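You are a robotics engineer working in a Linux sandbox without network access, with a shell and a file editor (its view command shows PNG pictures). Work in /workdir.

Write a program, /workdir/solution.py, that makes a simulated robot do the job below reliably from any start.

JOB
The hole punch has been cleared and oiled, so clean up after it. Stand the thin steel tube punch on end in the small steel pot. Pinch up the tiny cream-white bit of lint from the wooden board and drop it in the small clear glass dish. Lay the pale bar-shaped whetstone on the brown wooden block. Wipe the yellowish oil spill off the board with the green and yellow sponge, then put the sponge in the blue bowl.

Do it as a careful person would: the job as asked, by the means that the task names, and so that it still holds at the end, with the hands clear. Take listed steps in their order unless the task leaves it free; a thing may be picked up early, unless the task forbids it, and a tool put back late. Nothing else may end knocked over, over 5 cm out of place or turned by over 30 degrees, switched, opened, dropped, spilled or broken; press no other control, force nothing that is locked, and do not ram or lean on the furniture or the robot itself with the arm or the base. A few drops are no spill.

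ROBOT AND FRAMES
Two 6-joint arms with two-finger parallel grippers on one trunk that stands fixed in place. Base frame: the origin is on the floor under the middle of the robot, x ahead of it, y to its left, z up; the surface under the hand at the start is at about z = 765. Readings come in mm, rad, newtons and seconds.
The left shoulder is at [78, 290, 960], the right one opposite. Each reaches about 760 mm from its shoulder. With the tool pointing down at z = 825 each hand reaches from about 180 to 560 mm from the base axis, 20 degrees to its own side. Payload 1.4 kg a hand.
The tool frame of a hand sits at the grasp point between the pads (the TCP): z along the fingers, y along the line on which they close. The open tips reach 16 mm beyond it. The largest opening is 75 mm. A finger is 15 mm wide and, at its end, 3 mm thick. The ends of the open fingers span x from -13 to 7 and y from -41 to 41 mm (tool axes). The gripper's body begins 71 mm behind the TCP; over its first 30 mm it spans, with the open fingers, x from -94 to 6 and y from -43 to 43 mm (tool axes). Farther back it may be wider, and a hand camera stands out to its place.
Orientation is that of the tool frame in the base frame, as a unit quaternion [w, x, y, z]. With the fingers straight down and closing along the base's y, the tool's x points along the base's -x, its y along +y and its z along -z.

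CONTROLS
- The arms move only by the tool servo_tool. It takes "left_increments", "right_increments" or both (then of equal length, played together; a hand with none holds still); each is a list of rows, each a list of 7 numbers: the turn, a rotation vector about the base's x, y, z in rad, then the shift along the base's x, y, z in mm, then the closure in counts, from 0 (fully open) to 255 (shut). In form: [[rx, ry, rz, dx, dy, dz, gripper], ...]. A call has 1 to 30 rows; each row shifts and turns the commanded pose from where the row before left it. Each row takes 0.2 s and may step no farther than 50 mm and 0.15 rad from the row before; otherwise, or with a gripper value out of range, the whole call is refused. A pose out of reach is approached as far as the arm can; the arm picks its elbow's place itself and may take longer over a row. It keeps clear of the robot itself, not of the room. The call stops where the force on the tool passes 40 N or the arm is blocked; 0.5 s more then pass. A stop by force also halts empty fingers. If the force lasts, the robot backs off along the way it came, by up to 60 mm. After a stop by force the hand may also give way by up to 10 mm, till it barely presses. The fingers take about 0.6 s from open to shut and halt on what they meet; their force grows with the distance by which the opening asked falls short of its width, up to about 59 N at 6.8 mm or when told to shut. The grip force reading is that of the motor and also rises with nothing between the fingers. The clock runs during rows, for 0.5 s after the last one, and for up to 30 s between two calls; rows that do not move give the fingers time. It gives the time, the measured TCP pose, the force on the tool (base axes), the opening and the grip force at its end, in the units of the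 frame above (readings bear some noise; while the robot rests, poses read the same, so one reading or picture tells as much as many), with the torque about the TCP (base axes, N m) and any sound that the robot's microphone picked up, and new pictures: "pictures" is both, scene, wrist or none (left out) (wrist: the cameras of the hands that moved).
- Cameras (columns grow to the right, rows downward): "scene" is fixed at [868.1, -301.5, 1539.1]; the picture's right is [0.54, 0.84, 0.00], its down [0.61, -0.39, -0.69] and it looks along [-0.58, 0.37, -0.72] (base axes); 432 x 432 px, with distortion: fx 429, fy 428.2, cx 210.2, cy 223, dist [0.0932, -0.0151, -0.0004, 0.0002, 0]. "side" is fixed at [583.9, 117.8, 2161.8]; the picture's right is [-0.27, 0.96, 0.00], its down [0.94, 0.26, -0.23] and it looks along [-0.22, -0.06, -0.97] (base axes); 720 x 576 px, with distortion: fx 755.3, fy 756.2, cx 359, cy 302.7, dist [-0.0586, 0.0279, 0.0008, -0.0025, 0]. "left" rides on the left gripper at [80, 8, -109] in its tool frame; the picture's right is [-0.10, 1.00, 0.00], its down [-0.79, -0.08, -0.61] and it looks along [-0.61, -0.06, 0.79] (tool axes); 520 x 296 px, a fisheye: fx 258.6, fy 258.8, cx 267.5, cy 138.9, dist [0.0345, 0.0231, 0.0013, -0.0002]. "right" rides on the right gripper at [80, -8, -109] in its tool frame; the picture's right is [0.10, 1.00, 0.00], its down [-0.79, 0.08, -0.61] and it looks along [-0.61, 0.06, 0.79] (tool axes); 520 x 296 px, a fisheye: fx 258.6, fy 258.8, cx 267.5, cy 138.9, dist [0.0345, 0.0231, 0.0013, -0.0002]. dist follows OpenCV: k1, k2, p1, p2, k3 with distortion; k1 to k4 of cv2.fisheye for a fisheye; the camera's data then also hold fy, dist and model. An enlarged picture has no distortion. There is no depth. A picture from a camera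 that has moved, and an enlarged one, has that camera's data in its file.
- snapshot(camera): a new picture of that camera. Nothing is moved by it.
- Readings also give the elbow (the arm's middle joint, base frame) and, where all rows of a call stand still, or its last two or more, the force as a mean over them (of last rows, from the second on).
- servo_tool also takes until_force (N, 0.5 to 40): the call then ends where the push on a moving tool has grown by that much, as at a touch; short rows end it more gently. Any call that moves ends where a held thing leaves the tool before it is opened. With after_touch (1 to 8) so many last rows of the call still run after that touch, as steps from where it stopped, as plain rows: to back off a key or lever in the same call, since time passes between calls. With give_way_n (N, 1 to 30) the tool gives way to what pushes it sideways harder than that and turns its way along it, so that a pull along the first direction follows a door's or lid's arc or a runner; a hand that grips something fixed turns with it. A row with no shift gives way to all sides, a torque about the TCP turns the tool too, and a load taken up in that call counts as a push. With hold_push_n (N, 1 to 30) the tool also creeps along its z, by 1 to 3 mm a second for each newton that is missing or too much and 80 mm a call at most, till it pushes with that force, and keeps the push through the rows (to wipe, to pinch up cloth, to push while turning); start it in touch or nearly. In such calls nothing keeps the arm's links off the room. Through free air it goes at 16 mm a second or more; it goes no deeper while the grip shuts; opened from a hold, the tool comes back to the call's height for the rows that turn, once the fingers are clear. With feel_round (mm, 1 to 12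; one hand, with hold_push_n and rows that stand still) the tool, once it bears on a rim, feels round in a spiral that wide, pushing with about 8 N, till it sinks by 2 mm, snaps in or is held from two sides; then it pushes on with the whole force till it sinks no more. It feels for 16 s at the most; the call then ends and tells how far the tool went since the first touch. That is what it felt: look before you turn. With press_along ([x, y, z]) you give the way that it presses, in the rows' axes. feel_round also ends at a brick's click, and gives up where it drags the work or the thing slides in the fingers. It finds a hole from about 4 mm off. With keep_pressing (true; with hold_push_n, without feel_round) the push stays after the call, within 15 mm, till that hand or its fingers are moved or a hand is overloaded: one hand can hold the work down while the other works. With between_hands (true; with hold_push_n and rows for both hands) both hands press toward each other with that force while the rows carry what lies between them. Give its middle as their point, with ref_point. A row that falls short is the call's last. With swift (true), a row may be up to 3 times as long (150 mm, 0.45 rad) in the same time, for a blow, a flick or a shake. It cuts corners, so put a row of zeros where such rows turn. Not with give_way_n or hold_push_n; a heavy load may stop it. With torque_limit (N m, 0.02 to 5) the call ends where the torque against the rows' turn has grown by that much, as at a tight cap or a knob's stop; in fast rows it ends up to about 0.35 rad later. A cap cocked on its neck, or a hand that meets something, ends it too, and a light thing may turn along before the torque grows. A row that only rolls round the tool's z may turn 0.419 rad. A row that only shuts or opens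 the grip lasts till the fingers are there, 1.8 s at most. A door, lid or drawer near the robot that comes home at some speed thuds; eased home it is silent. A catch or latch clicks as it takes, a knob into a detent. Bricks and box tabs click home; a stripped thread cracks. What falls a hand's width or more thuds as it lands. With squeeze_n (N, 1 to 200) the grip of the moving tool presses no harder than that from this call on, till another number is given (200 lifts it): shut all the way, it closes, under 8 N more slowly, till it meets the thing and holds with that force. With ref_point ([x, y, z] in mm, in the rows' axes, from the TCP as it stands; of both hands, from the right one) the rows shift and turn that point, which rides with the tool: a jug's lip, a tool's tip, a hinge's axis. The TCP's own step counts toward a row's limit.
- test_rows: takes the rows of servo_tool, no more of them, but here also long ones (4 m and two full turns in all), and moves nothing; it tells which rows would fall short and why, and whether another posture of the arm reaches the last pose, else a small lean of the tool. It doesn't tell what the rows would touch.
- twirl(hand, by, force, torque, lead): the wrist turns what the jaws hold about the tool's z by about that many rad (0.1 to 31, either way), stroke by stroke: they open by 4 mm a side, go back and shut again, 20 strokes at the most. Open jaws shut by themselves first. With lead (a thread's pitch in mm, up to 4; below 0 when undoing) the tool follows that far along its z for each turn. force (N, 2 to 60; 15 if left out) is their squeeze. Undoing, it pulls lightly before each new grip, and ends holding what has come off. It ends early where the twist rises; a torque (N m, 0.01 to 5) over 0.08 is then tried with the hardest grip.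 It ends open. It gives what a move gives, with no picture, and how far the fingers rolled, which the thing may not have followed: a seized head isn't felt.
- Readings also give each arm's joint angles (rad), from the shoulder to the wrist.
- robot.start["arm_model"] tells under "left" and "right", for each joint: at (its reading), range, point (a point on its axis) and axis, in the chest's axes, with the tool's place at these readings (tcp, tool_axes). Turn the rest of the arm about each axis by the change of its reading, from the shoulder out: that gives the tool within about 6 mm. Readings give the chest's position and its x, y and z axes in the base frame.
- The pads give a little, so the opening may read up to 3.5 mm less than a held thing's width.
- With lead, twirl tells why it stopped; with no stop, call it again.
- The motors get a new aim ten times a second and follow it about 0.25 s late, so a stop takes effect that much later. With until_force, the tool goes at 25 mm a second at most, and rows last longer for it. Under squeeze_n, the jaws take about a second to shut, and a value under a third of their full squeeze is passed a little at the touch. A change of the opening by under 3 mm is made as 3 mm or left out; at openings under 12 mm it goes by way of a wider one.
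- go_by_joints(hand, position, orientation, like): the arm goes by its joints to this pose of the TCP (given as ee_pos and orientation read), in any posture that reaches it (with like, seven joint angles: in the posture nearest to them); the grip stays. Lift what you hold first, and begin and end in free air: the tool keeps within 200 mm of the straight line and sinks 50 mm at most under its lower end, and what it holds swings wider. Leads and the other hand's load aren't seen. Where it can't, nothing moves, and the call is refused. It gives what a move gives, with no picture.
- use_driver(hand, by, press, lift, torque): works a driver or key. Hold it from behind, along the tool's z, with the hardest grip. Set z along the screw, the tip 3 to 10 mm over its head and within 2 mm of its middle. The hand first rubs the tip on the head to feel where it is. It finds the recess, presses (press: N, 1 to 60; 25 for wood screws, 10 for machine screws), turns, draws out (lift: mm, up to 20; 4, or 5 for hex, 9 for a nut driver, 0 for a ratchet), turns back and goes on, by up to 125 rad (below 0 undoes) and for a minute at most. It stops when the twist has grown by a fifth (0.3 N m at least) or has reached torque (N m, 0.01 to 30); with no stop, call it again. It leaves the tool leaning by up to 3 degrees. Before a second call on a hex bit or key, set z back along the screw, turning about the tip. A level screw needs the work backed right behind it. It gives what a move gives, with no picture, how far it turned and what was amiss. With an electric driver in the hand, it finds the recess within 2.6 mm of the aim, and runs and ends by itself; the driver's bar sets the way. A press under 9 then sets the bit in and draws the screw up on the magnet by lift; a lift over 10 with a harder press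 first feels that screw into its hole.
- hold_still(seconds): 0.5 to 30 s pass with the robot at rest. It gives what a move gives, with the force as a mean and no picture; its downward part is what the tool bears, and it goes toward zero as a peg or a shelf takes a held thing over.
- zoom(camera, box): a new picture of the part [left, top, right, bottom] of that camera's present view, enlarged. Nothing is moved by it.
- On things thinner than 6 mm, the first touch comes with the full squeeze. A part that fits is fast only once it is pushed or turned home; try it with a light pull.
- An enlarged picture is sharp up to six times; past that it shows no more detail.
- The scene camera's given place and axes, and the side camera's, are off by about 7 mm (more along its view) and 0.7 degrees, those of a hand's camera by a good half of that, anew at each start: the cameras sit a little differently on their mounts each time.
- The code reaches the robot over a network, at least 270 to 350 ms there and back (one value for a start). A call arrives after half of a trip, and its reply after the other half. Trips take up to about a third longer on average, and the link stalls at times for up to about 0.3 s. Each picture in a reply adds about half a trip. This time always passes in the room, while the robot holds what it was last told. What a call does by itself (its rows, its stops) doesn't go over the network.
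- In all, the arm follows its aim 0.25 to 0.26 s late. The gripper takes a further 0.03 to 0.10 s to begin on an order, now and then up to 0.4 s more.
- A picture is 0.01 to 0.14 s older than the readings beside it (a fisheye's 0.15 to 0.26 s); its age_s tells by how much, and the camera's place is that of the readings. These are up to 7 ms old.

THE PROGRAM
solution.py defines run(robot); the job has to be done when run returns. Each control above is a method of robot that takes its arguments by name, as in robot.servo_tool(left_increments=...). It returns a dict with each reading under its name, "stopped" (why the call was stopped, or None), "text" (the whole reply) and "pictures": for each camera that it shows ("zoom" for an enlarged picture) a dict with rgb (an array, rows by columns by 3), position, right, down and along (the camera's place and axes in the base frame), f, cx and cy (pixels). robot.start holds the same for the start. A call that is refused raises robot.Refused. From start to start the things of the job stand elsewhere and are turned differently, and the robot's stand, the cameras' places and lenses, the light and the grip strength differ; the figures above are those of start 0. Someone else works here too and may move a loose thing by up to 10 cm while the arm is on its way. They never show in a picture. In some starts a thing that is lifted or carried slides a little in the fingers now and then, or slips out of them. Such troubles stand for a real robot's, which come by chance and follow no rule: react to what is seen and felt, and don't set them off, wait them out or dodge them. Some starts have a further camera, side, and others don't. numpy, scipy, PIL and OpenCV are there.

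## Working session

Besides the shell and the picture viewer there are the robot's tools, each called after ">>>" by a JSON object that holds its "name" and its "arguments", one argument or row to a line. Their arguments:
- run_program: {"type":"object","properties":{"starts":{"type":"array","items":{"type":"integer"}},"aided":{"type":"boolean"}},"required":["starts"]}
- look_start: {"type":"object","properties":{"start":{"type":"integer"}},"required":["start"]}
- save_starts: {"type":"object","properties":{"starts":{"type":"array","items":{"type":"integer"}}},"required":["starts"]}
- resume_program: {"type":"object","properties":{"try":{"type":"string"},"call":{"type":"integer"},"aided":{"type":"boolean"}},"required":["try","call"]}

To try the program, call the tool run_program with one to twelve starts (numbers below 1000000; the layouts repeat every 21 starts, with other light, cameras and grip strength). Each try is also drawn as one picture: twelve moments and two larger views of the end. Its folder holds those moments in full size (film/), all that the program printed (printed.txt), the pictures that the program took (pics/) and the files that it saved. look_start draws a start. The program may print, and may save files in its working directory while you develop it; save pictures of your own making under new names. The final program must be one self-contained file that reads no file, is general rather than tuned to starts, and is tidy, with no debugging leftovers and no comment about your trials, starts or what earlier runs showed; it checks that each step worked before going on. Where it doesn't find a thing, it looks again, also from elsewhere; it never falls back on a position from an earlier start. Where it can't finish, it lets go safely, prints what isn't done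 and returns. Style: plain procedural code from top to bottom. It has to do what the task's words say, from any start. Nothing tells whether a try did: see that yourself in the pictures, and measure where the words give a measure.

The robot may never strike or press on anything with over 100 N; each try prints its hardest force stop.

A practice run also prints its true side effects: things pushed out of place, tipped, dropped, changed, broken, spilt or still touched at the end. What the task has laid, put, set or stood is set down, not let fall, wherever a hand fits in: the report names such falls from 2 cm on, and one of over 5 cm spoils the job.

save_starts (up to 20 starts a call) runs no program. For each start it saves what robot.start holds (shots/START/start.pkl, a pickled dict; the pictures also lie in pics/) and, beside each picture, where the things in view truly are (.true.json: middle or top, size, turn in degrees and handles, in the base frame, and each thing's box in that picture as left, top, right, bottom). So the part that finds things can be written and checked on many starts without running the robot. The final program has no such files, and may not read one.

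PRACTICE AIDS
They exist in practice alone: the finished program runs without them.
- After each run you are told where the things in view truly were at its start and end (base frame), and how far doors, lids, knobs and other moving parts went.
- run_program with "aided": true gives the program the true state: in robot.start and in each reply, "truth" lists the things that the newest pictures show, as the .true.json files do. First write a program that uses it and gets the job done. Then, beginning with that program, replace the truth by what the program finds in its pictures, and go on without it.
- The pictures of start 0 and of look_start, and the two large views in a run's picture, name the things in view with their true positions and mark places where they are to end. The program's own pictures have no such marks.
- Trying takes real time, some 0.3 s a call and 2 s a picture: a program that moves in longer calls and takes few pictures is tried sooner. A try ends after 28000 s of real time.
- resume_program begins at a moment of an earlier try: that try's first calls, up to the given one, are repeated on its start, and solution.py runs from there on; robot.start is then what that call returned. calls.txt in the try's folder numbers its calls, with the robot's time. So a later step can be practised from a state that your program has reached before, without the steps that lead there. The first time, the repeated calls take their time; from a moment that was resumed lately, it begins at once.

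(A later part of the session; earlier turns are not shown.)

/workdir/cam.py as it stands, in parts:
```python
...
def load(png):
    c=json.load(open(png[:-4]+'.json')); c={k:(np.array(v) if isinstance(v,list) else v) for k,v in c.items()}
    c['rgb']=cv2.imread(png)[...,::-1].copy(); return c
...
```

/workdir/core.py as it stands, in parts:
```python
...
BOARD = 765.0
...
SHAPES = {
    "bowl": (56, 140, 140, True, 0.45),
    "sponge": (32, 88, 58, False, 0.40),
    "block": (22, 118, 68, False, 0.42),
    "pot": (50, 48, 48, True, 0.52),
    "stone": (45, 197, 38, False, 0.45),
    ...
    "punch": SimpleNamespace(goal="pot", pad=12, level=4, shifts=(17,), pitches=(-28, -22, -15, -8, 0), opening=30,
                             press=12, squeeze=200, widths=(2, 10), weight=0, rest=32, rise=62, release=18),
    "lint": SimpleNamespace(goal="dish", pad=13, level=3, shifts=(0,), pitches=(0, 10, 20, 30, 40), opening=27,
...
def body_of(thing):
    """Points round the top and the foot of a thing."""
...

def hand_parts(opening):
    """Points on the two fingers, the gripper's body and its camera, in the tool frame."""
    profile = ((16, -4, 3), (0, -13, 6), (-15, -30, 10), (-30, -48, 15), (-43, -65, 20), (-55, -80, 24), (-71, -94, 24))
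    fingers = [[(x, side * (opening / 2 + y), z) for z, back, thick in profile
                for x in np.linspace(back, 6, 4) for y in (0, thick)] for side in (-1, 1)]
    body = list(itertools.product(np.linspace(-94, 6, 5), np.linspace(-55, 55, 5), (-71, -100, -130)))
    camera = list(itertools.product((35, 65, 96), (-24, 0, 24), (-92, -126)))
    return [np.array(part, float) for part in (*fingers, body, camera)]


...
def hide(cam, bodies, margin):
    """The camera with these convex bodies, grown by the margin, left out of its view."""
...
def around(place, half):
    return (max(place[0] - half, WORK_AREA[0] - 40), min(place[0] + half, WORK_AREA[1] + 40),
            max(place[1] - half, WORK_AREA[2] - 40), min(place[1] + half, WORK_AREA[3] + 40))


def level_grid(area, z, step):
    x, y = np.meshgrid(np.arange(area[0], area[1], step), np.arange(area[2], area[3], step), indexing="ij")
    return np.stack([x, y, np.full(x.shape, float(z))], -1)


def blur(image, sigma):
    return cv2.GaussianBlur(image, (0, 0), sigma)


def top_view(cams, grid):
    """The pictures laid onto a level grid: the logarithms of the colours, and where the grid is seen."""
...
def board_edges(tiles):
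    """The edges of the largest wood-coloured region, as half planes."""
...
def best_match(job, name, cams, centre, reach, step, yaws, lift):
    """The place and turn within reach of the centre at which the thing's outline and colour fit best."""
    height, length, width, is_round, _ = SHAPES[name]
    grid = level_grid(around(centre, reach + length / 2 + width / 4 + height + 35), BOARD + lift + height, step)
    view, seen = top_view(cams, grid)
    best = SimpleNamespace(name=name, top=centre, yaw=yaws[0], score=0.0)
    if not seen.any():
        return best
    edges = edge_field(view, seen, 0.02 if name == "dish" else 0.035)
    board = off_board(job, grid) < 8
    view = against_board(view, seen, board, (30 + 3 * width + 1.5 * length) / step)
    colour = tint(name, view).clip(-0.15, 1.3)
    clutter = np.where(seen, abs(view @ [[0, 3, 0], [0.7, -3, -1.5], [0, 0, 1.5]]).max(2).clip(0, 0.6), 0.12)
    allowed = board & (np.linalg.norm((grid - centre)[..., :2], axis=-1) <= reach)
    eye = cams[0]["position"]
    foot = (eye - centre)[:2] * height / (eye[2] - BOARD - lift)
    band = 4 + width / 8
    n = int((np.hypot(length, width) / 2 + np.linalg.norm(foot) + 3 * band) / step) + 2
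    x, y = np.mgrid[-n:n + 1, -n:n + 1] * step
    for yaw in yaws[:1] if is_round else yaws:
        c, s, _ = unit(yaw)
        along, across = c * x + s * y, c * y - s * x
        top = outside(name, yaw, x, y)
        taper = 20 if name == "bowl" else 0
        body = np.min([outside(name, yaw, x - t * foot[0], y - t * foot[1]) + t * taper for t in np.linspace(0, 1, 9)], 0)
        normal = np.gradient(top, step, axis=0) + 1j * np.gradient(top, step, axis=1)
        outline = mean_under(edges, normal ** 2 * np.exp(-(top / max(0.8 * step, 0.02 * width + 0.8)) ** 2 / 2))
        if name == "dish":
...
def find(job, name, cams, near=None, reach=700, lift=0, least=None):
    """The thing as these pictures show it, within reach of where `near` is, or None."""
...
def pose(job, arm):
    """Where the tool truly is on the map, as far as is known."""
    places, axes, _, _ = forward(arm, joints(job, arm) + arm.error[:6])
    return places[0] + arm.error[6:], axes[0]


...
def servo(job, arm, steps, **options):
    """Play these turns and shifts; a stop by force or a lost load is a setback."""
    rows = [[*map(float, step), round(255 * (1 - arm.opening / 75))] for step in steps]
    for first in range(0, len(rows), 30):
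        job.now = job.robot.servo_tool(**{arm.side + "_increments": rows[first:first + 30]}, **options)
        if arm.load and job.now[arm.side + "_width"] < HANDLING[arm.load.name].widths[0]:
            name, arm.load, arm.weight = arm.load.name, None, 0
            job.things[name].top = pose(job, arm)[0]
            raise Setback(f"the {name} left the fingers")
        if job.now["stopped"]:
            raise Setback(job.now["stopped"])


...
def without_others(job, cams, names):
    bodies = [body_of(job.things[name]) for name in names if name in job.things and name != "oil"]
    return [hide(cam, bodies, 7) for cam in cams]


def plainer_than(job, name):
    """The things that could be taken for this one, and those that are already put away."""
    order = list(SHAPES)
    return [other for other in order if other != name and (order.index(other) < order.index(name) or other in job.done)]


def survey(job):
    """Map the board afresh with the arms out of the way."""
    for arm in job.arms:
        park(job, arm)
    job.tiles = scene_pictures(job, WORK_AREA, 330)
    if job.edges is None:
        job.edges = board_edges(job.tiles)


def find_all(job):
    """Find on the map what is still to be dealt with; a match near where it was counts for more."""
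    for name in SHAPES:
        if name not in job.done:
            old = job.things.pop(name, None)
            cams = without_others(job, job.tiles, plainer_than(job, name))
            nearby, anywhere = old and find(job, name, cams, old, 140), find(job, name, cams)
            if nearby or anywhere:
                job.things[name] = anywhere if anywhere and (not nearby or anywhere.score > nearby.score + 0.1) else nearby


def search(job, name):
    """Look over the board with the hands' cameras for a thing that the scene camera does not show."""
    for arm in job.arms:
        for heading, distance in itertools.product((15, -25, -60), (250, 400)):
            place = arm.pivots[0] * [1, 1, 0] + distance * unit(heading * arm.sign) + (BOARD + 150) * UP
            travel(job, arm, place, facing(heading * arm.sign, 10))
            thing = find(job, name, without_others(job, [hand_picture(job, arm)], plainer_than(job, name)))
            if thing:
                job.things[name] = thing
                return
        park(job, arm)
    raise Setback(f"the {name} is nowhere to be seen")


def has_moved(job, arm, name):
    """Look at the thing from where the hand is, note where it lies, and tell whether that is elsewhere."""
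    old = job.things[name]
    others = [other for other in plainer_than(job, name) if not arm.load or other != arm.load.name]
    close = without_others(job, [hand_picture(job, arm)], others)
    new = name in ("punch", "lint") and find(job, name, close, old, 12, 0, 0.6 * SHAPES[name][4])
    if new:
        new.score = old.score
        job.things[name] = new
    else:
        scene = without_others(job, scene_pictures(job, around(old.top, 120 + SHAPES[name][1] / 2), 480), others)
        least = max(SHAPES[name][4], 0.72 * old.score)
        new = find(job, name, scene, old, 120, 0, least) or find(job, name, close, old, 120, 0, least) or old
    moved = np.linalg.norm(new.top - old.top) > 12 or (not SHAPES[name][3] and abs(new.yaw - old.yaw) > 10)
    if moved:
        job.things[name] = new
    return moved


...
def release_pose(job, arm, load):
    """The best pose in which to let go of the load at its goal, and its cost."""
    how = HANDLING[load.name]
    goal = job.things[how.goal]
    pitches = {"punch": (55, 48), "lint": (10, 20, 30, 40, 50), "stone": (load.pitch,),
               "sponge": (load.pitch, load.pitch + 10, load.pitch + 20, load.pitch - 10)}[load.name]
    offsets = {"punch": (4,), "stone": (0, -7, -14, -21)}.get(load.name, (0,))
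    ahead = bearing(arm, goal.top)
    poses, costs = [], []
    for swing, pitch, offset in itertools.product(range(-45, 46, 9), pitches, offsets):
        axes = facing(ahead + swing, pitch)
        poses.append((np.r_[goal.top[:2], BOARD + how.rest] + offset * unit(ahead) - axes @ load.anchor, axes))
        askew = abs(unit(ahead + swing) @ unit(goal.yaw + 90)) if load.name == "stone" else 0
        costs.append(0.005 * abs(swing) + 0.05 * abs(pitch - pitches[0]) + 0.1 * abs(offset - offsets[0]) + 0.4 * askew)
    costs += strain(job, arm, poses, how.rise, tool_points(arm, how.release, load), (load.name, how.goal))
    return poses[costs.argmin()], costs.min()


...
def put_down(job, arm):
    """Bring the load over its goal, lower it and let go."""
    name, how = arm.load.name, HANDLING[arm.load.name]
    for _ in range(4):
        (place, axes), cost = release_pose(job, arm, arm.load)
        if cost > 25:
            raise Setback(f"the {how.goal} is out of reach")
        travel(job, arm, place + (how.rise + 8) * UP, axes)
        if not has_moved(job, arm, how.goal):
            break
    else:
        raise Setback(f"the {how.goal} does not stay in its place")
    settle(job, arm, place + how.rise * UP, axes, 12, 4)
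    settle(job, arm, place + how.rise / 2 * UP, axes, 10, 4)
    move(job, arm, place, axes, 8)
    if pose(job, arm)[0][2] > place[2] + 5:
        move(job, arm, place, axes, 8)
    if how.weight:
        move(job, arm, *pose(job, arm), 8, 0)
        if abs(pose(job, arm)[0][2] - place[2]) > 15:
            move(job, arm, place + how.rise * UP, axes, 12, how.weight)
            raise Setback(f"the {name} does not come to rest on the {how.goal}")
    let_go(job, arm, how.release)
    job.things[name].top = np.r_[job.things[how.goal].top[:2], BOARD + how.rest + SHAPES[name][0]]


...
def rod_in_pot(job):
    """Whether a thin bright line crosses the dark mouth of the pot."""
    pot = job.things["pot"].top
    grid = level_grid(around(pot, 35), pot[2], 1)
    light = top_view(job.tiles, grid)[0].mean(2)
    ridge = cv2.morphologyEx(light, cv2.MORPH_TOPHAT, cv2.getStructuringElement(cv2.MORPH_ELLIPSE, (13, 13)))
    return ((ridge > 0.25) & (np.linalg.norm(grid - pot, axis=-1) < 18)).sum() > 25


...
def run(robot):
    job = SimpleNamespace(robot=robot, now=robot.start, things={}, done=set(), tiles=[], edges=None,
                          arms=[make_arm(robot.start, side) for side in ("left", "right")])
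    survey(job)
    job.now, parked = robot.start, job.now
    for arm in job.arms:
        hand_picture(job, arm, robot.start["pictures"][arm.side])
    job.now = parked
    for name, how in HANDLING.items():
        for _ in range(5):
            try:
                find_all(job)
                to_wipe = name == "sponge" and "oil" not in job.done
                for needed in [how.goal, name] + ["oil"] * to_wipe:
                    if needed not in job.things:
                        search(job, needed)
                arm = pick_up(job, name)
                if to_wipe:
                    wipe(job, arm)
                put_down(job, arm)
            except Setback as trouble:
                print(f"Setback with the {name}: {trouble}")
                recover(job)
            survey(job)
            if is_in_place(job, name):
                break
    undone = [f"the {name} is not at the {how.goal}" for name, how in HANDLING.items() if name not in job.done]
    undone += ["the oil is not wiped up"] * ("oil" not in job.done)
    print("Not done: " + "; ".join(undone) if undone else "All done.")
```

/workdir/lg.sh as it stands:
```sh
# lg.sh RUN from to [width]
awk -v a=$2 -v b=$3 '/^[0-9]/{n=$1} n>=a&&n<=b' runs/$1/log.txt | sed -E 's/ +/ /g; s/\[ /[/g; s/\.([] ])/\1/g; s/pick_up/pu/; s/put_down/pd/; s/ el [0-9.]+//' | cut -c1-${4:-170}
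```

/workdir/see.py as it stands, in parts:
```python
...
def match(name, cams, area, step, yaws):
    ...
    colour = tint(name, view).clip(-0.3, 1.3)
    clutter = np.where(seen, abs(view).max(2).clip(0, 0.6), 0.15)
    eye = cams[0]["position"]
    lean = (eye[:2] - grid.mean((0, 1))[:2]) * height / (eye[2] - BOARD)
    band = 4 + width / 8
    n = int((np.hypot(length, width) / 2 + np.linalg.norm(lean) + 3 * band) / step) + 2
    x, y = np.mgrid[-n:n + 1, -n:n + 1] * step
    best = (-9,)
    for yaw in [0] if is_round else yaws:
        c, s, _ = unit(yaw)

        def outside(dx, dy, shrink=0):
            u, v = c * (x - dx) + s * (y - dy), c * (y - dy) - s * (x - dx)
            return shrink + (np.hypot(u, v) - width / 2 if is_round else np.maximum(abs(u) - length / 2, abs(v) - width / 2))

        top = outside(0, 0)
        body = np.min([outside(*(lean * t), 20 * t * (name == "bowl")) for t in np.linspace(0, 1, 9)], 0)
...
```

View /workdir/v/a.png

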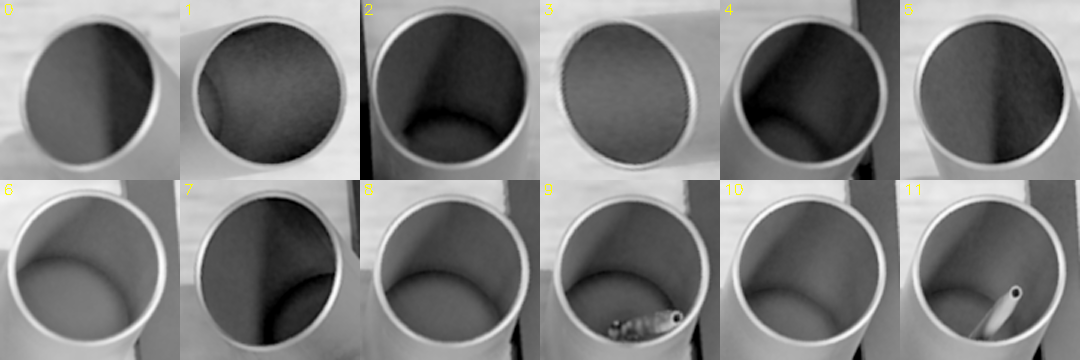

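```bash
cd /workdir; python3 - <<'E'
s=open('core.py').read()
def rep(a,b,n=1):
    global s
    assert s.count(a)==n,(a,s.count(a))
    s=s.replace(a,b)
rep("    for yaw in yaws[:1] if is_round else yaws:","    for yaw in [0] if is_round else yaws:")
rep("yaw=yaws[0], score=0.0","yaw=0, score=0.0")
rep('''    grid = level_grid(around(pot, 35), pot[2], 1)
    light = top_view(job.tiles, grid)[0].mean(2)
    ridge = cv2.morphologyEx(light, cv2.MORPH_TOPHAT, cv2.getStructuringElement(cv2.MORPH_ELLIPSE, (13, 13)))
    return ((ridge > 0.25) & (np.linalg.norm(grid - pot, axis=-1) < 18)).sum() > 25
''','''    grid = level_grid(around(pot, 30), pot[2], 0.5)
    light = blur(top_view(job.tiles, grid)[0].mean(2), 0.6)
    ridge = cv2.morphologyEx(light, cv2.MORPH_TOPHAT, cv2.getStructuringElement(cv2.MORPH_ELLIPSE, (17, 17)))
    return ((ridge > 0.2) & (np.linalg.norm(grid - pot, axis=-1) < 18.5)).sum() > 20
''')
rep('''    if job.edges is None:
        job.edges = board_edges(job.tiles)


def find_all(job):
    """Find on the map what is still to be dealt with; a match near where it was counts for more."""
    for name in SHAPES:
        if name not in job.done:
            old = job.things.pop(name, None)
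            cams = without_others(job, job.tiles, plainer_than(job, name))
            nearby, anywhere = old and find(job, name, cams, old, 140), find(job, name, cams)
            if nearby or anywhere:
                job.things[name] = anywhere if anywhere and (not nearby or anywhere.score > nearby.score + 0.1) else nearby
''','''    if job.edges is None:
        job.edges, job.first_tiles = board_edges(job.tiles), job.tiles


def find_again(job, old, cams, reach):
    """A thing that was seen before. What looked just so on the first map, where it did not lie, is something else."""
    before = [hide(cam, [body_of(job.first_seen[old.name])], 7) for cam in job.first_tiles]
    for _ in range(3):
        new = find(job, old.name, cams, old, reach)
        if not new or not find(job, old.name, before, new, 4, 0, 0.65 * new.score):
            return new
        cams = [hide(cam, [body_of(new)], 3) for cam in cams]
    return None


def find_all(job):
    """Find on the map what is still to be dealt with."""
    for name in SHAPES:
        if name not in job.done:
            old = job.things.pop(name, None)
            cams = without_others(job, job.tiles, plainer_than(job, name))
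            new = (find_again(job, old, cams, 140) or find_again(job, old, cams, 700)) if old else find(job, name, cams)
            if new:
                job.things[name] = new
                job.first_seen.setdefault(name, new)
''')
rep('''                job.things[name] = thing
                return
''','''                job.things[name] = thing
                job.first_seen.setdefault(name, thing)
                return
''')
rep('''        least = max(SHAPES[name][4], 0.72 * old.score)
        new = find(job, name, scene, old, 120, 0, least) or find(job, name, close, old, 120, 0, least) or old
''','''        new = find_again(job, old, scene, 120) or find_again(job, old, close, 120) or old
        if new.score < 0.72 * old.score:
            new = old
''')
rep("done=set(), tiles=[], edges=None,","done=set(), edges=None, first_seen={},")
rep('''            name, arm.load, arm.weight = arm.load.name, None, 0
            job.things[name].top = pose(job, arm)[0]
''','''            name, arm.load, arm.weight = arm.load.name, None, 0
            job.things[name] = moved_to(job.things[name], pose(job, arm)[0])
''')
rep('''    job.things[name].top = np.r_[job.things[how.goal].top[:2], BOARD + how.rest + SHAPES[name][0]]
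''','''    job.things[name] = moved_to(job.things[name], job.things[how.goal].top)
''')
rep('''def hand_parts(opening):''','''def moved_to(thing, place):
    return SimpleNamespace(name=thing.name, top=np.r_[place[:2], thing.top[2]], yaw=thing.yaw, score=thing.score)


def hand_parts(opening):''')
rep('''"punch": (4,), "stone"''','''"punch": (1,), "stone"''')
rep("weight=0, rest=32, rise=62","weight=0, rest=27, rise=66")
open('core.py','w').write(s)
E
cat core.py shim.py > solution.py
```

```text
(no output)
```

>>> {"name": "run_program", "arguments": {
  "starts": [0,4],
  "aided": true
}}

```text
start 0: the program ran to its end; ended at 203 s after 129 calls; force stops 0; side effects: none; picture: runs/008_start0/film.png
truly, at the start (base frame, mm): fine hole punch middle [268.0, -240.0, 768.0], turned 64.0 degrees; tool pot middle [512.0, -213.0, 790.0], turned -179.0 degrees; glass dish middle [400.0, 13.0, 774.0], turned -90.0 degrees; whetstone middle [499.0, 130.0, 788.0], turned 0.0 degrees; burnishing block middle [466.0, -103.0, 776.0], turned 20.0 degrees; sponge middle [289.0, 298.0, 781.0]; water bowl middle [460.0, 305.0, 793.0], turned -153.0 degrees; looped strap middle [509.0, -283.0, 773.0], its own corners [[160.0, -205.0, 763.0], [385.0, -581.0, 791.0], [666.0, -327.0, 765.0], [667.0, -163.0, 766.0]], 96% lying open; cobbler's hammer middle [401.0, -398.0, 778.0], turned 47.0 degrees; leather scrap middle [640.0, 210.0, 766.0], turned -90.0 degrees; lighter middle [620.0, 300.0, 770.0], turned -90.0 degrees; steel rule middle [484.0, 448.0, 762.0], turned 14.0 degrees; short skewer middle [650.0, 50.0, 766.0], turned -90.0 degrees; oily skewer middle [620.0, -50.0, 766.0], turned -90.0 degrees
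truly, at the end (base frame, mm): fine hole punch middle [528.0, -210.0, 806.0], turned 8.0 degrees; tool pot middle [512.0, -213.0, 790.0], turned -179.0 degrees; bit of lint middle [406.0, 7.0, 773.0], turned 178.0 degrees; glass dish middle [400.0, 13.0, 774.0], turned -90.0 degrees; whetstone middle [464.0, -102.0, 809.0], turned -29.0 degrees; burnishing block middle [466.0, -103.0, 776.0], turned 20.0 degrees; sponge middle [460.0, 305.0, 802.0]; water bowl middle [460.0, 305.0, 793.0], turned -153.0 degrees; stitched belt middle [315.0, -470.0, 775.0], its own corners [[294.0, 16.0, 766.0], [250.0, -966.0, 770.0], [366.0, -743.0, 779.0], [330.0, -316.0, 766.0]], 100% lying open; belt blank middle [388.0, -565.0, 734.0], its own corners [[811.0, -563.0, 771.0], [173.0, -566.0, 758.0], [176.0, -485.0, 464.0], [812.0, -581.0, 772.0]], 100% lying open; belt blank middle [394.0, -557.0, 728.0], its own corners [[748.0, -530.0, 768.0], [147.0, -535.0, 436.0], [166.0, -583.0, 751.0], [837.0, -554.0, 770.0]], 100% lying open; belt blank middle [374.0, -607.0, 721.0], its own corners [[800.0, -584.0, 773.0], [140.0, -567.0, 418.0], [145.0, -618.0, 715.0], [370.0, -631.0, 779.0]], 100% lying open; belt blank middle [406.0, -559.0, 737.0], its own corners [[819.0, -537.0, 766.0], [195.0, -509.0, 505.0], [195.0, -527.0, 502.0], [579.0, -574.0, 767.0]], 100% lying open; belt blank middle [400.0, -584.0, 731.0], its own corners [[826.0, -572.0, 770.0], [176.0, -478.0, 482.0], [169.0, -577.0, 671.0], [708.0, -606.0, 767.0]], 100% lying open; belt blank middle [398.0, -621.0, 730.0], its own corners [[815.0, -594.0, 772.0], [132.0, -584.0, 436.0], [130.0, -634.0, 670.0], [300.0, -658.0, 782.0]], 100% lying open; belt blank middle [395.0, -591.0, 724.0], its own corners [[849.0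, -605.0, 771.0], [160.0, -516.0, 409.0], [153.0, -532.0, 406.0], [487.0, -618.0, 779.0]], 100% lying open
truly, parts that move: gas lever slides from 0 (shut) to 3 (open) mm: -0 at the start, -0 to -0 on the way, -0 at the end; spark wheel turns from 0 (shut) to 360 (open) degrees: -0 at the start, -0 to -0 on the way, -0 at the end
All done.

start 4: the program ran to its end; ended at 262 s after 178 calls; force stops 0; side effects: none; picture: runs/008_start4/film.png
truly, at the start (base frame, mm): fine hole punch middle [368.0, -240.0, 768.0], turned 64.0 degrees; tool pot middle [636.0, -212.0, 790.0], turned -137.0 degrees; glass dish middle [500.0, 13.0, 774.0], turned -90.0 degrees; whetstone middle [599.0, 130.0, 788.0], turned 0.0 degrees; burnishing block middle [666.0, -61.0, 776.0], turned -104.0 degrees; sponge middle [403.0, 272.0, 781.0]; water bowl middle [601.0, 286.0, 793.0], turned -26.0 degrees; cobbler's hammer middle [501.0, -398.0, 778.0], turned 47.0 degrees
truly, at the end (base frame, mm): fine hole punch middle [650.0, -206.0, 806.0], turned 35.0 degrees; tool pot middle [636.0, -212.0, 790.0], turned -137.0 degrees; bit of lint middle [506.0, 10.0, 773.0], turned -75.0 degrees; glass dish middle [500.0, 13.0, 774.0], turned -90.0 degrees; whetstone middle [661.0, -63.0, 809.0], turned -32.0 degrees; burnishing block middle [666.0, -61.0, 776.0], turned -104.0 degrees; sponge middle [603.0, 285.0, 798.0]; water bowl middle [601.0, 286.0, 793.0], turned -26.0 degrees; stitched belt middle [415.0, -470.0, 775.0], its own corners [[394.0, 16.0, 766.0], [350.0, -966.0, 770.0], [466.0, -743.0, 779.0], [430.0, -316.0, 766.0]], 100% lying open; belt blank middle [451.0, -648.0, 716.0], its own corners [[719.0, -498.0, 785.0], [224.0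, -608.0, 366.0], [632.0, -718.0, 777.0], [700.0, -707.0, 778.0]], 99% lying open; belt blank middle [474.0, -607.0, 721.0], its own corners [[900.0, -584.0, 773.0], [240.0, -567.0, 418.0], [245.0, -618.0, 715.0], [470.0, -631.0, 779.0]], 100% lying open; belt blank middle [488.0, -565.0, 734.0], its own corners [[911.0, -563.0, 771.0], [273.0, -566.0, 758.0], [276.0, -485.0, 464.0], [912.0, -581.0, 772.0]], 100% lying open; belt blank middle [494.0, -557.0, 728.0], its own corners [[848.0, -530.0, 768.0], [247.0, -535.0, 436.0], [266.0, -583.0, 751.0], [937.0, -554.0, 770.0]], 100% lying open; belt blank middle [498.0, -621.0, 730.0], its own corners [[915.0, -594.0, 772.0], [232.0, -584.0, 436.0], [230.0, -634.0, 670.0], [400.0, -658.0, 782.0]], 100% lying open; belt blank middle [487.0, -622.0, 720.0], its own corners [[920.0, -624.0, 769.0], [266.0, -502.0, 442.0], [345.0, -663.0, 772.0], [801.0, -657.0, 767.0]], 100% lying open; belt blank middle [495.0, -591.0, 724.0], its own corners [[949.0, -605.0, 771.0], [260.0, -516.0, 409.0], [253.0, -532.0, 406.0], [587.0, -618.0, 779.0]], 100% lying open
truly, parts that move: spark wheel turns from 0 (shut) to 360 (open) degrees: -0 at the start, -0 to -0 on the way, -0 at the end; gas lever slides from 0 (shut) to 3 (open) mm: -0 at the start, -0 to -0 on the way, -0 at the end
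Setback with the lint: the lint is not between the fingers
All done.
```

View /workdir/runs/008_start0/film.png

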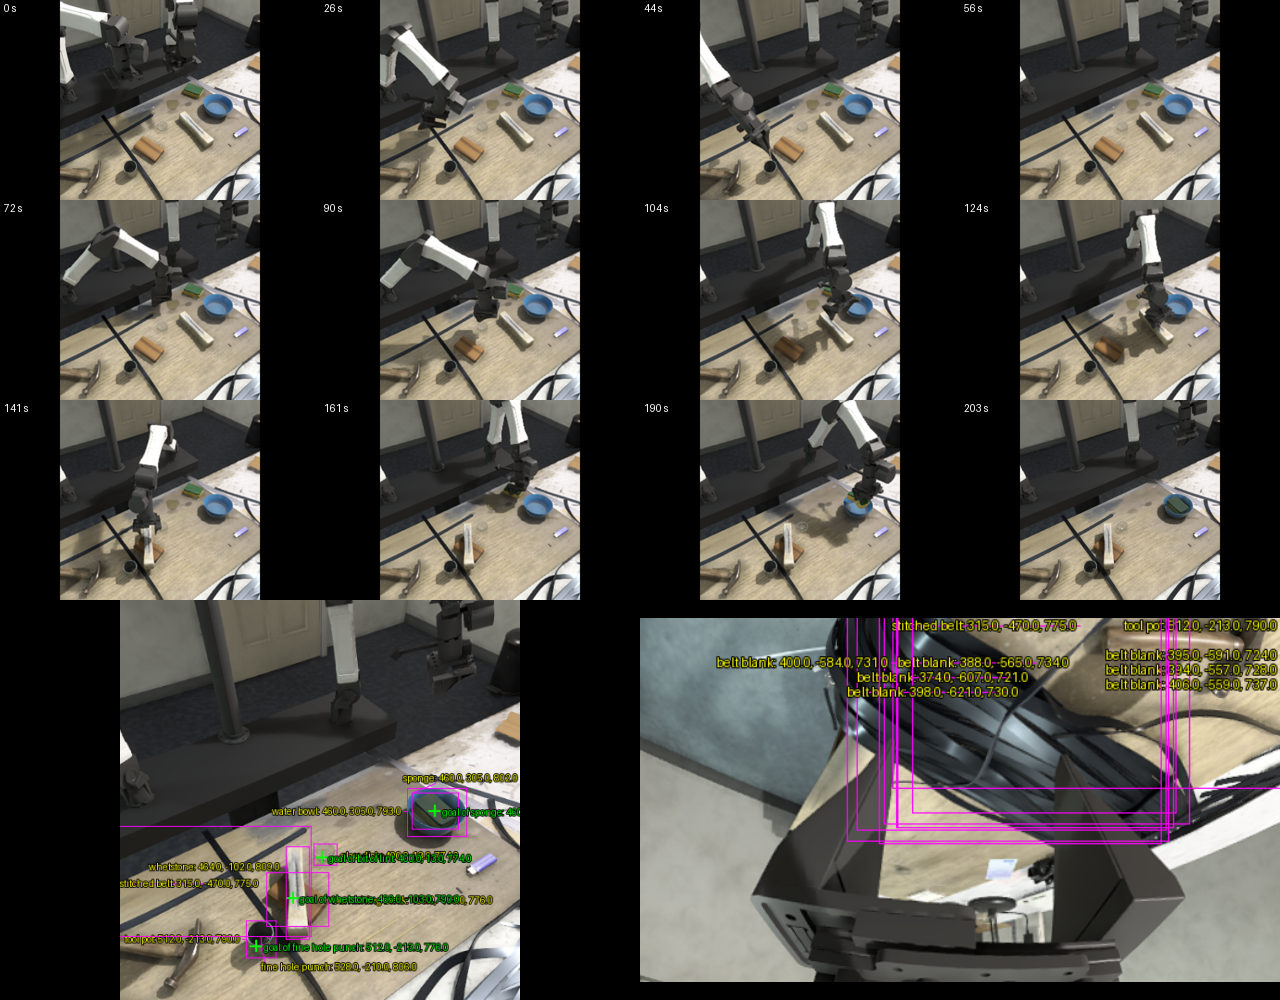

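```bash
cd /workdir; cp core.py core_v1.py; bash lg.sh 008_start0 33 130 175 | grep -v "find .* none" | grep -v -E "^ find (bowl|sponge|block|stone|dish|oil|lint|pot) s"
```

```text
34 pu/travel r t66.7 15 d [61 572 -87] p [263 45 882] [62 1 -1] F [-4 -9 -2] w 75.0 | to [262 59 871] err [0 -5 6] 1.1
 register [4.9 -4.6 -1.4] [-1.5 -1.2 0.2]
 find lint w [260.8 58.2 768 ] 0 s0.66
36 pu/settle r t69.6 3 d [-5 9 -57] p [259 58 827] [63 1 2] F [2 4 2] w 75.0 | to [261 58 819] err [2 3 2] 0.4
 register [0.3 0.5 1.2] [-0 -0.3 0.2]
 find lint w [260 57.5 768 ] 0 s0.96
38 pu/settle r t72.3 3 d [-3 -4 -26] p [257 54 801] [63 1 2] F [0 0 3] w 26.6 | to [260 58 796] err [0 1 1] 0.4
39 pu r t74.0 4 d [0 -1 -28] p [256 54 784] [62 1 2] F [-0 -2 7] w 26.6 | to [260 58 769] err [-0 1 10] 0.3
40 pu/grip r t75.6 3 d [0 0 0] p [257 54 784] [62 1 2] F [0 -1 6] w 6.7 
41 pu r t77.2 4 d [-0 -0 40] p [252 47 801] [62 -1 2] F [0 -0 -1] w 5.8 
 TRUE 41 lint [256.0, 42.0, 785.0] yaw -77.0 tilt 28 [781.0, 790.0] | to [260 59 819] err [-4 -7 -23] 2.2
42 pd/travel/settle r t78.2 1 d [-0 -0 10] p [252 48 811] [62 -1 2] F [-2 -4 -2] w 5.8 
 TRUE 42 lint [256.0, 43.0, 796.0] yaw -77.0 tilt 28 [791.0, 800.0] | to [256 51 806] err [1 1 0] 0.1
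43 pd/travel r t80.2 6 d [144 -32 53] p [397 21 874] [46 12 1] F [-3 -2 0] w 5.6 
 TRUE 43 lint [398.0, 20.0, 860.0] yaw -90.0 tilt 29 [856.0, 865.0] | to [400 21 858] err [-1 5 9] 1.4
 register [-3 4.2 0.2] [0.2 -0.1 -0 ]
46 pd/settle r t83.5 2 d [4 -9 -18] p [402 12 859] [45 11 2] F [0 1 2] w 5.6 
 TRUE 46 lint [403.0, 12.0, 846.0] yaw -91.0 tilt 30 [841.0, 850.0] | to [400 21 850] err [1 1 2] 0.6
47 pd/settle r t85.1 4 d [-1 -1 -30] p [401 11 830] [45 11 2] F [-1 0 2] w 5.6 
 TRUE 47 lint [402.0, 10.0, 817.0] yaw -91.0 tilt 30 [813.0, 822.0] | to [400 21 823] err [-0 -1 1] 0.3
48 pd r t86.7 4 d [0 2 -29] p [403 14 800] [46 11 2] F [6 5 0] w 2.2 
 TRUE 48 lint [403.0, 10.0, 786.0] yaw -140.0 tilt 91 [780.0, 792.0] | to [400 21 795] err [2 1 -1] 0.2
49 pd/let_go/grip r t88.3 3 d [0 0 0] p [402 13 799] [46 11 1] F [1 0 1] w 24.2 
 TRUE 49 lint [406.0, 7.0, 773.0] yaw 178.0 tilt 156 [769.0, 777.0]
50 pd/let_go r t90.2 5 d [-6 -6 64] p [393 3 850] [46 9 2] F [-3 -3 -2] w 24.2 | to [395 16 857] err [-3 -4 -14] 1.5
51 survey/park/travel r t94.0 15 d [-182 -527 115] p [213 -521 974] [-52 17 1] F [-2 5 -3] w 75.0 | to [209 -513 960] err [2 3 11] 1.6
 is_in_place lint True cpu 26
 choose_grasp left (0, 30, 0)
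58 pu/travel l t104.0 13 d [289 -388 -65] p [497 126 896] [7 32 -4] F [-7 2 -2] w 75.0 | to [498 138 887] err [-1 1 1] 0.8
 register [-3.8 4.3 2.9] [0.6 0.4 -0.1]
64 pu/settle l t110.4 3 d [5 -6 -56] p [506 117 844] [6 32 -3] F [-0 1 3] w 75.0 | to [498 138 835] err [5 -3 4] 0.6
65 pu/settle l t111.4 1 d [-4 3 -4] p [500 120 835] [6 32 -3] F [-3 2 0] w 75.0 | to [498 138 835] err [-2 -0 -5] 0.5
 register [1.7 0.5 -1.1] [0.1 -0.1 0.1]
71 pu/settle l t117.6 1 d [-0 -0 -2] p [501 120 834] [7 32 -3] F [-3 1 2] w 56.0 | to [498 138 827] err [0 1 1] 0.4
72 pu/settle l t119.2 4 d [-0 -1 -31] p [502 119 807] [7 32 -3] F [1 0 2] w 56.0 | to [498 138 797] err [1 0 3] 0.4
73 pu/grip l t121.0 3 d [0 0 0] p [502 122 806] [7 32 -3] F [-3 2 2] w 32.8 
 TRUE 73 stone [499.0, 128.0, 788.0] yaw -1.0 tilt 0 [765.0, 810.0]
74 pu l t123.0 6 d [23 -8 59] p [502 121 826] [7 32 -3] F [-2 1 -8] w 32.8 
 TRUE 74 stone [498.0, 126.0, 805.0] yaw -1.0 tilt 0 [782.0, 828.0] | to [500 141 828] err [0 -1 -8] 0.3
75 pd/travel/settle l t124.1 1 d [-0 0 10] p [501 121 834] [7 32 -3] F [0 1 -8] w 32.8 
 TRUE 75 stone [497.0, 127.0, 813.0] yaw -1.0 tilt 1 [789.0, 837.0] | to [500 140 830] err [-2 -0 -2] 0.4
76 pd/travel l t127.9 14 d [-41 -240 42] p [469 -115 883] [-19 34 -5] F [-12 13 -8] w 32.8 
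 TRUE 76 stone [470.0, -106.0, 859.0] yaw -28.0 tilt 2 [832.0, 885.0] | to [469 -92 858] err [3 -3 18] 2.8
 register [3.4 -2.5 -5.7] [0.8 -0 -0.1]
80 pd/settle l t132.7 3 d [-6 5 -24] p [463 -110 863] [-20 32 -4] F [2 -2 -4] w 32.8 
 TRUE 80 stone [463.0, -100.0, 839.0] yaw -29.0 tilt 0 [816.0, 862.0] | to [469 -92 850] err [-0 0 1] 0.6
81 pd/settle l t133.9 2 d [1 -1 -15] p [464 -111 849] [-20 32 -4] F [3 -4 -4] w 32.8 
 TRUE 81 stone [464.0, -101.0, 825.0] yaw -29.0 tilt 0 [802.0, 847.0] | to [469 -92 836] err [1 -0 1] 0.2
82 pd l t135.1 2 d [-0 -1 -15] p [464 -111 834] [-20 33 -4] F [1 -3 -3] w 32.8 
 TRUE 82 stone [464.0, -102.0, 810.0] yaw -29.0 tilt 1 [786.0, 833.0] | to [469 -92 822] err [1 -1 -1] 0.4
83 pd l t137.3 7 d [-18 17 -42] p [464 -111 832] [-20 32 -4] F [2 -2 2] w 32.8 | to [469 -93 821] err [-0 1 -2] 0.8
84 pd/let_go/grip l t138.9 3 d [0 0 0] p [462 -110 827] [-21 31 -4] F [-2 3 2] w 55.7 
85 pd/let_go l t140.7 5 d [-21 10 59] p [440 -98 870] [-21 30 -3] F [6 -6 1] w 55.7 | to [447 -81 874] err [-2 2 -15] 1.7
86 survey/park/travel l t144.9 17 d [-230 608 97] p [208 510 973] [60 18 -1] F [-2 -4 -3] w 74.6 | to [209 513 960] err [-2 0 5] 0.9
 is_in_place stone True cpu 39
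 choose_grasp left (0, 10, 0)
93 pu/travel l t151.5 7 d [82 -216 -85] p [290 294 891] [32 12 -3] F [-0 0 2] w 74.6 | to [286 306 882] err [1 -1 3] 1.0
 register [1.2 -1.8 2.5] [-0.7 -0.6 -0.2]
96 pu/settle l t155.6 3 d [-1 3 -58] p [292 296 834] [32 12 -2] F [0 -0 2] w 74.6 | to [286 306 830] err [3 0 1] 0.6
 register [1 -0.1 -0.1] [0 -0.4 0 ]
99 pu/settle l t159.1 1 d [-4 -0 -10] p [287 296 824] [31 12 -1] F [-0 1 2] w 74.6 | to [286 306 822] err [-1 0 -1] 0.3
100 pu/settle l t160.5 3 d [1 -0 -30] p [290 296 794] [32 12 -1] F [0 0 3] w 74.6 | to [286 306 792] err [1 -0 -1] 0.3
101 pu/grip l t164.3 3 d [0 0 0] p [290 296 793] [32 12 -1] F [0 1 2] w 41.8 
102 pu l t166.5 3 d [-0 -0 28] p [284 296 816] [32 11 -0] F [2 0 -2] w 38.4 
 TRUE 102 sponge [283.0, 297.0, 800.0] yaw None tilt None None | to [288 305 818] err [-5 -0 -5] 1.1
103 wipe/travel/settle l t167.7 1 d [-0 -0 10] p [285 296 827] [32 11 -1] F [0 -0 -2] w 37.7 
 TRUE 103 sponge [283.0, 297.0, 811.0] yaw None tilt None None | to [282 305 823] err [0 0 1] 0.1
104 wipe/travel l t170.0 7 d [18 -82 -1] p [304 218 829] [-11 12 -0] F [-0 1 1] w 37.7 
 TRUE 104 sponge [306.0, 223.0, 814.0] yaw None tilt None None | to [304 226 823] err [2 3 3] 0.8
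105 wipe/travel l t171.0 1 d [-2 -3 -11] p [307 212 821] [-12 12 -1] F [1 -0 1] w 37.7 
 TRUE 105 sponge [310.0, 217.0, 805.0] yaw None tilt None None | to [304 226 815] err [5 -2 3] 0.9
106 wipe/settle l t172.4 3 d [-4 2 -20] p [302 214 801] [-12 11 -1] F [-0 0 2] w 37.7 
 TRUE 106 sponge [304.0, 218.0, 785.0] yaw None tilt None None | to [304 226 798] err [-1 -1 -0] 0.4
107 wipe l t173.8 3 d [1 1 -13] p [303 214 792] [-12 11 -1] F [1 -2 6] w 37.9 
 TRUE 107 sponge [305.0, 218.0, 781.0] yaw None tilt None None | to [304 226 785] err [-0 -0 4] 0.2
108 wipe l t179.8 26 d [21 -20 0] p [316 170 784] [-11 10 -7] F [-0 -7 8] w 38.0 
 TRUE 108 sponge [316.0, 169.0, 781.0] yaw None tilt None None
109 wipe l t181.2 3 d [-0 -0 30] p [319 195 800] [-12 11 5] F [-2 2 -2] w 37.7 
 TRUE 109 sponge [321.0, 201.0, 786.0] yaw None tilt None None | to [317 183 811] err [3 25 -14] 5.7
110 wipe/travel/settle l t182.4 2 d [-0 0 30] p [318 195 831] [-12 11 5] F [3 -0 -3] w 37.7 
 TRUE 110 sponge [321.0, 202.0, 816.0] yaw None tilt None None | to [320 207 827] err [-1 0 0] 0.3
111 wipe/travel l t183.8 3 d [-43 -35 53] p [276 164 884] [-11 12 -0] F [2 1 -2] w 37.7 
 TRUE 111 sponge [279.0, 170.0, 869.0] yaw None tilt None None | to [278 173 880] err [1 3 1] 1.0
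 oil_spots 0 1.00
113 pd/travel l t187.0 9 d [177 141 -6] p [456 300 884] [7 13 -1] F [-7 -0 -2] w 37.7 
 TRUE 113 sponge [456.0, 300.0, 869.0] yaw None tilt None None | to [455 314 874] err [1 -4 5] 1.1
 register [-4.4 0.6 -0.2] [-0.4 0.2 0.3]
117 pd/settle l t190.2 2 d [3 4 -13] p [457 301 871] [6 11 -1] F [-5 -2 0] w 37.7 
 TRUE 117 sponge [457.0, 301.0, 856.0] yaw None tilt None None | to [455 314 866] err [-2 -2 0] 0.5
118 pd/settle l t191.6 3 d [2 2 -26] p [463 304 849] [6 12 -0] F [0 -1 2] w 37.7 
 TRUE 118 sponge [464.0, 303.0, 834.0] yaw None tilt None None | to [455 314 840] err [4 1 4] 0.4
119 pd/settle l t192.7 1 d [-4 -1 -4] p [460 304 843] [6 12 -0] F [2 0 2] w 37.7 
 TRUE 119 sponge [460.0, 304.0, 828.0] yaw None tilt None None | to [455 314 840] err [1 0 -1] 0.3
120 pd l t194.3 4 d [-1 -0 -25] p [459 304 820] [6 12 -0] F [0 -1 2] w 37.7 
 TRUE 120 sponge [460.0, 304.0, 805.0] yaw None tilt None None | to [455 314 814] err [-0 0 1] 0.4
121 pd/let_go/grip l t195.9 3 d [0 0 0] p [458 304 818] [6 12 -0] F [1 0 3] w 74.6 
 TRUE 121 sponge [460.0, 305.0, 802.0] yaw None tilt None None
122 pd/let_go l t197.7 5 d [-9 -0 64] p [445 303 872] [6 10 0] F [-3 0 -2] w 74.6 | to [447 314 878] err [-5 0 -9] 1.7
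123 survey/park/travel l t200.3 9 d [-235 205 92] p [211 508 965] [60 17 -0] F [1 1 -1] w 74.6 | to [209 513 960] err [-0 -0 1] 0.7
 is_in_place sponge True cpu 45
```

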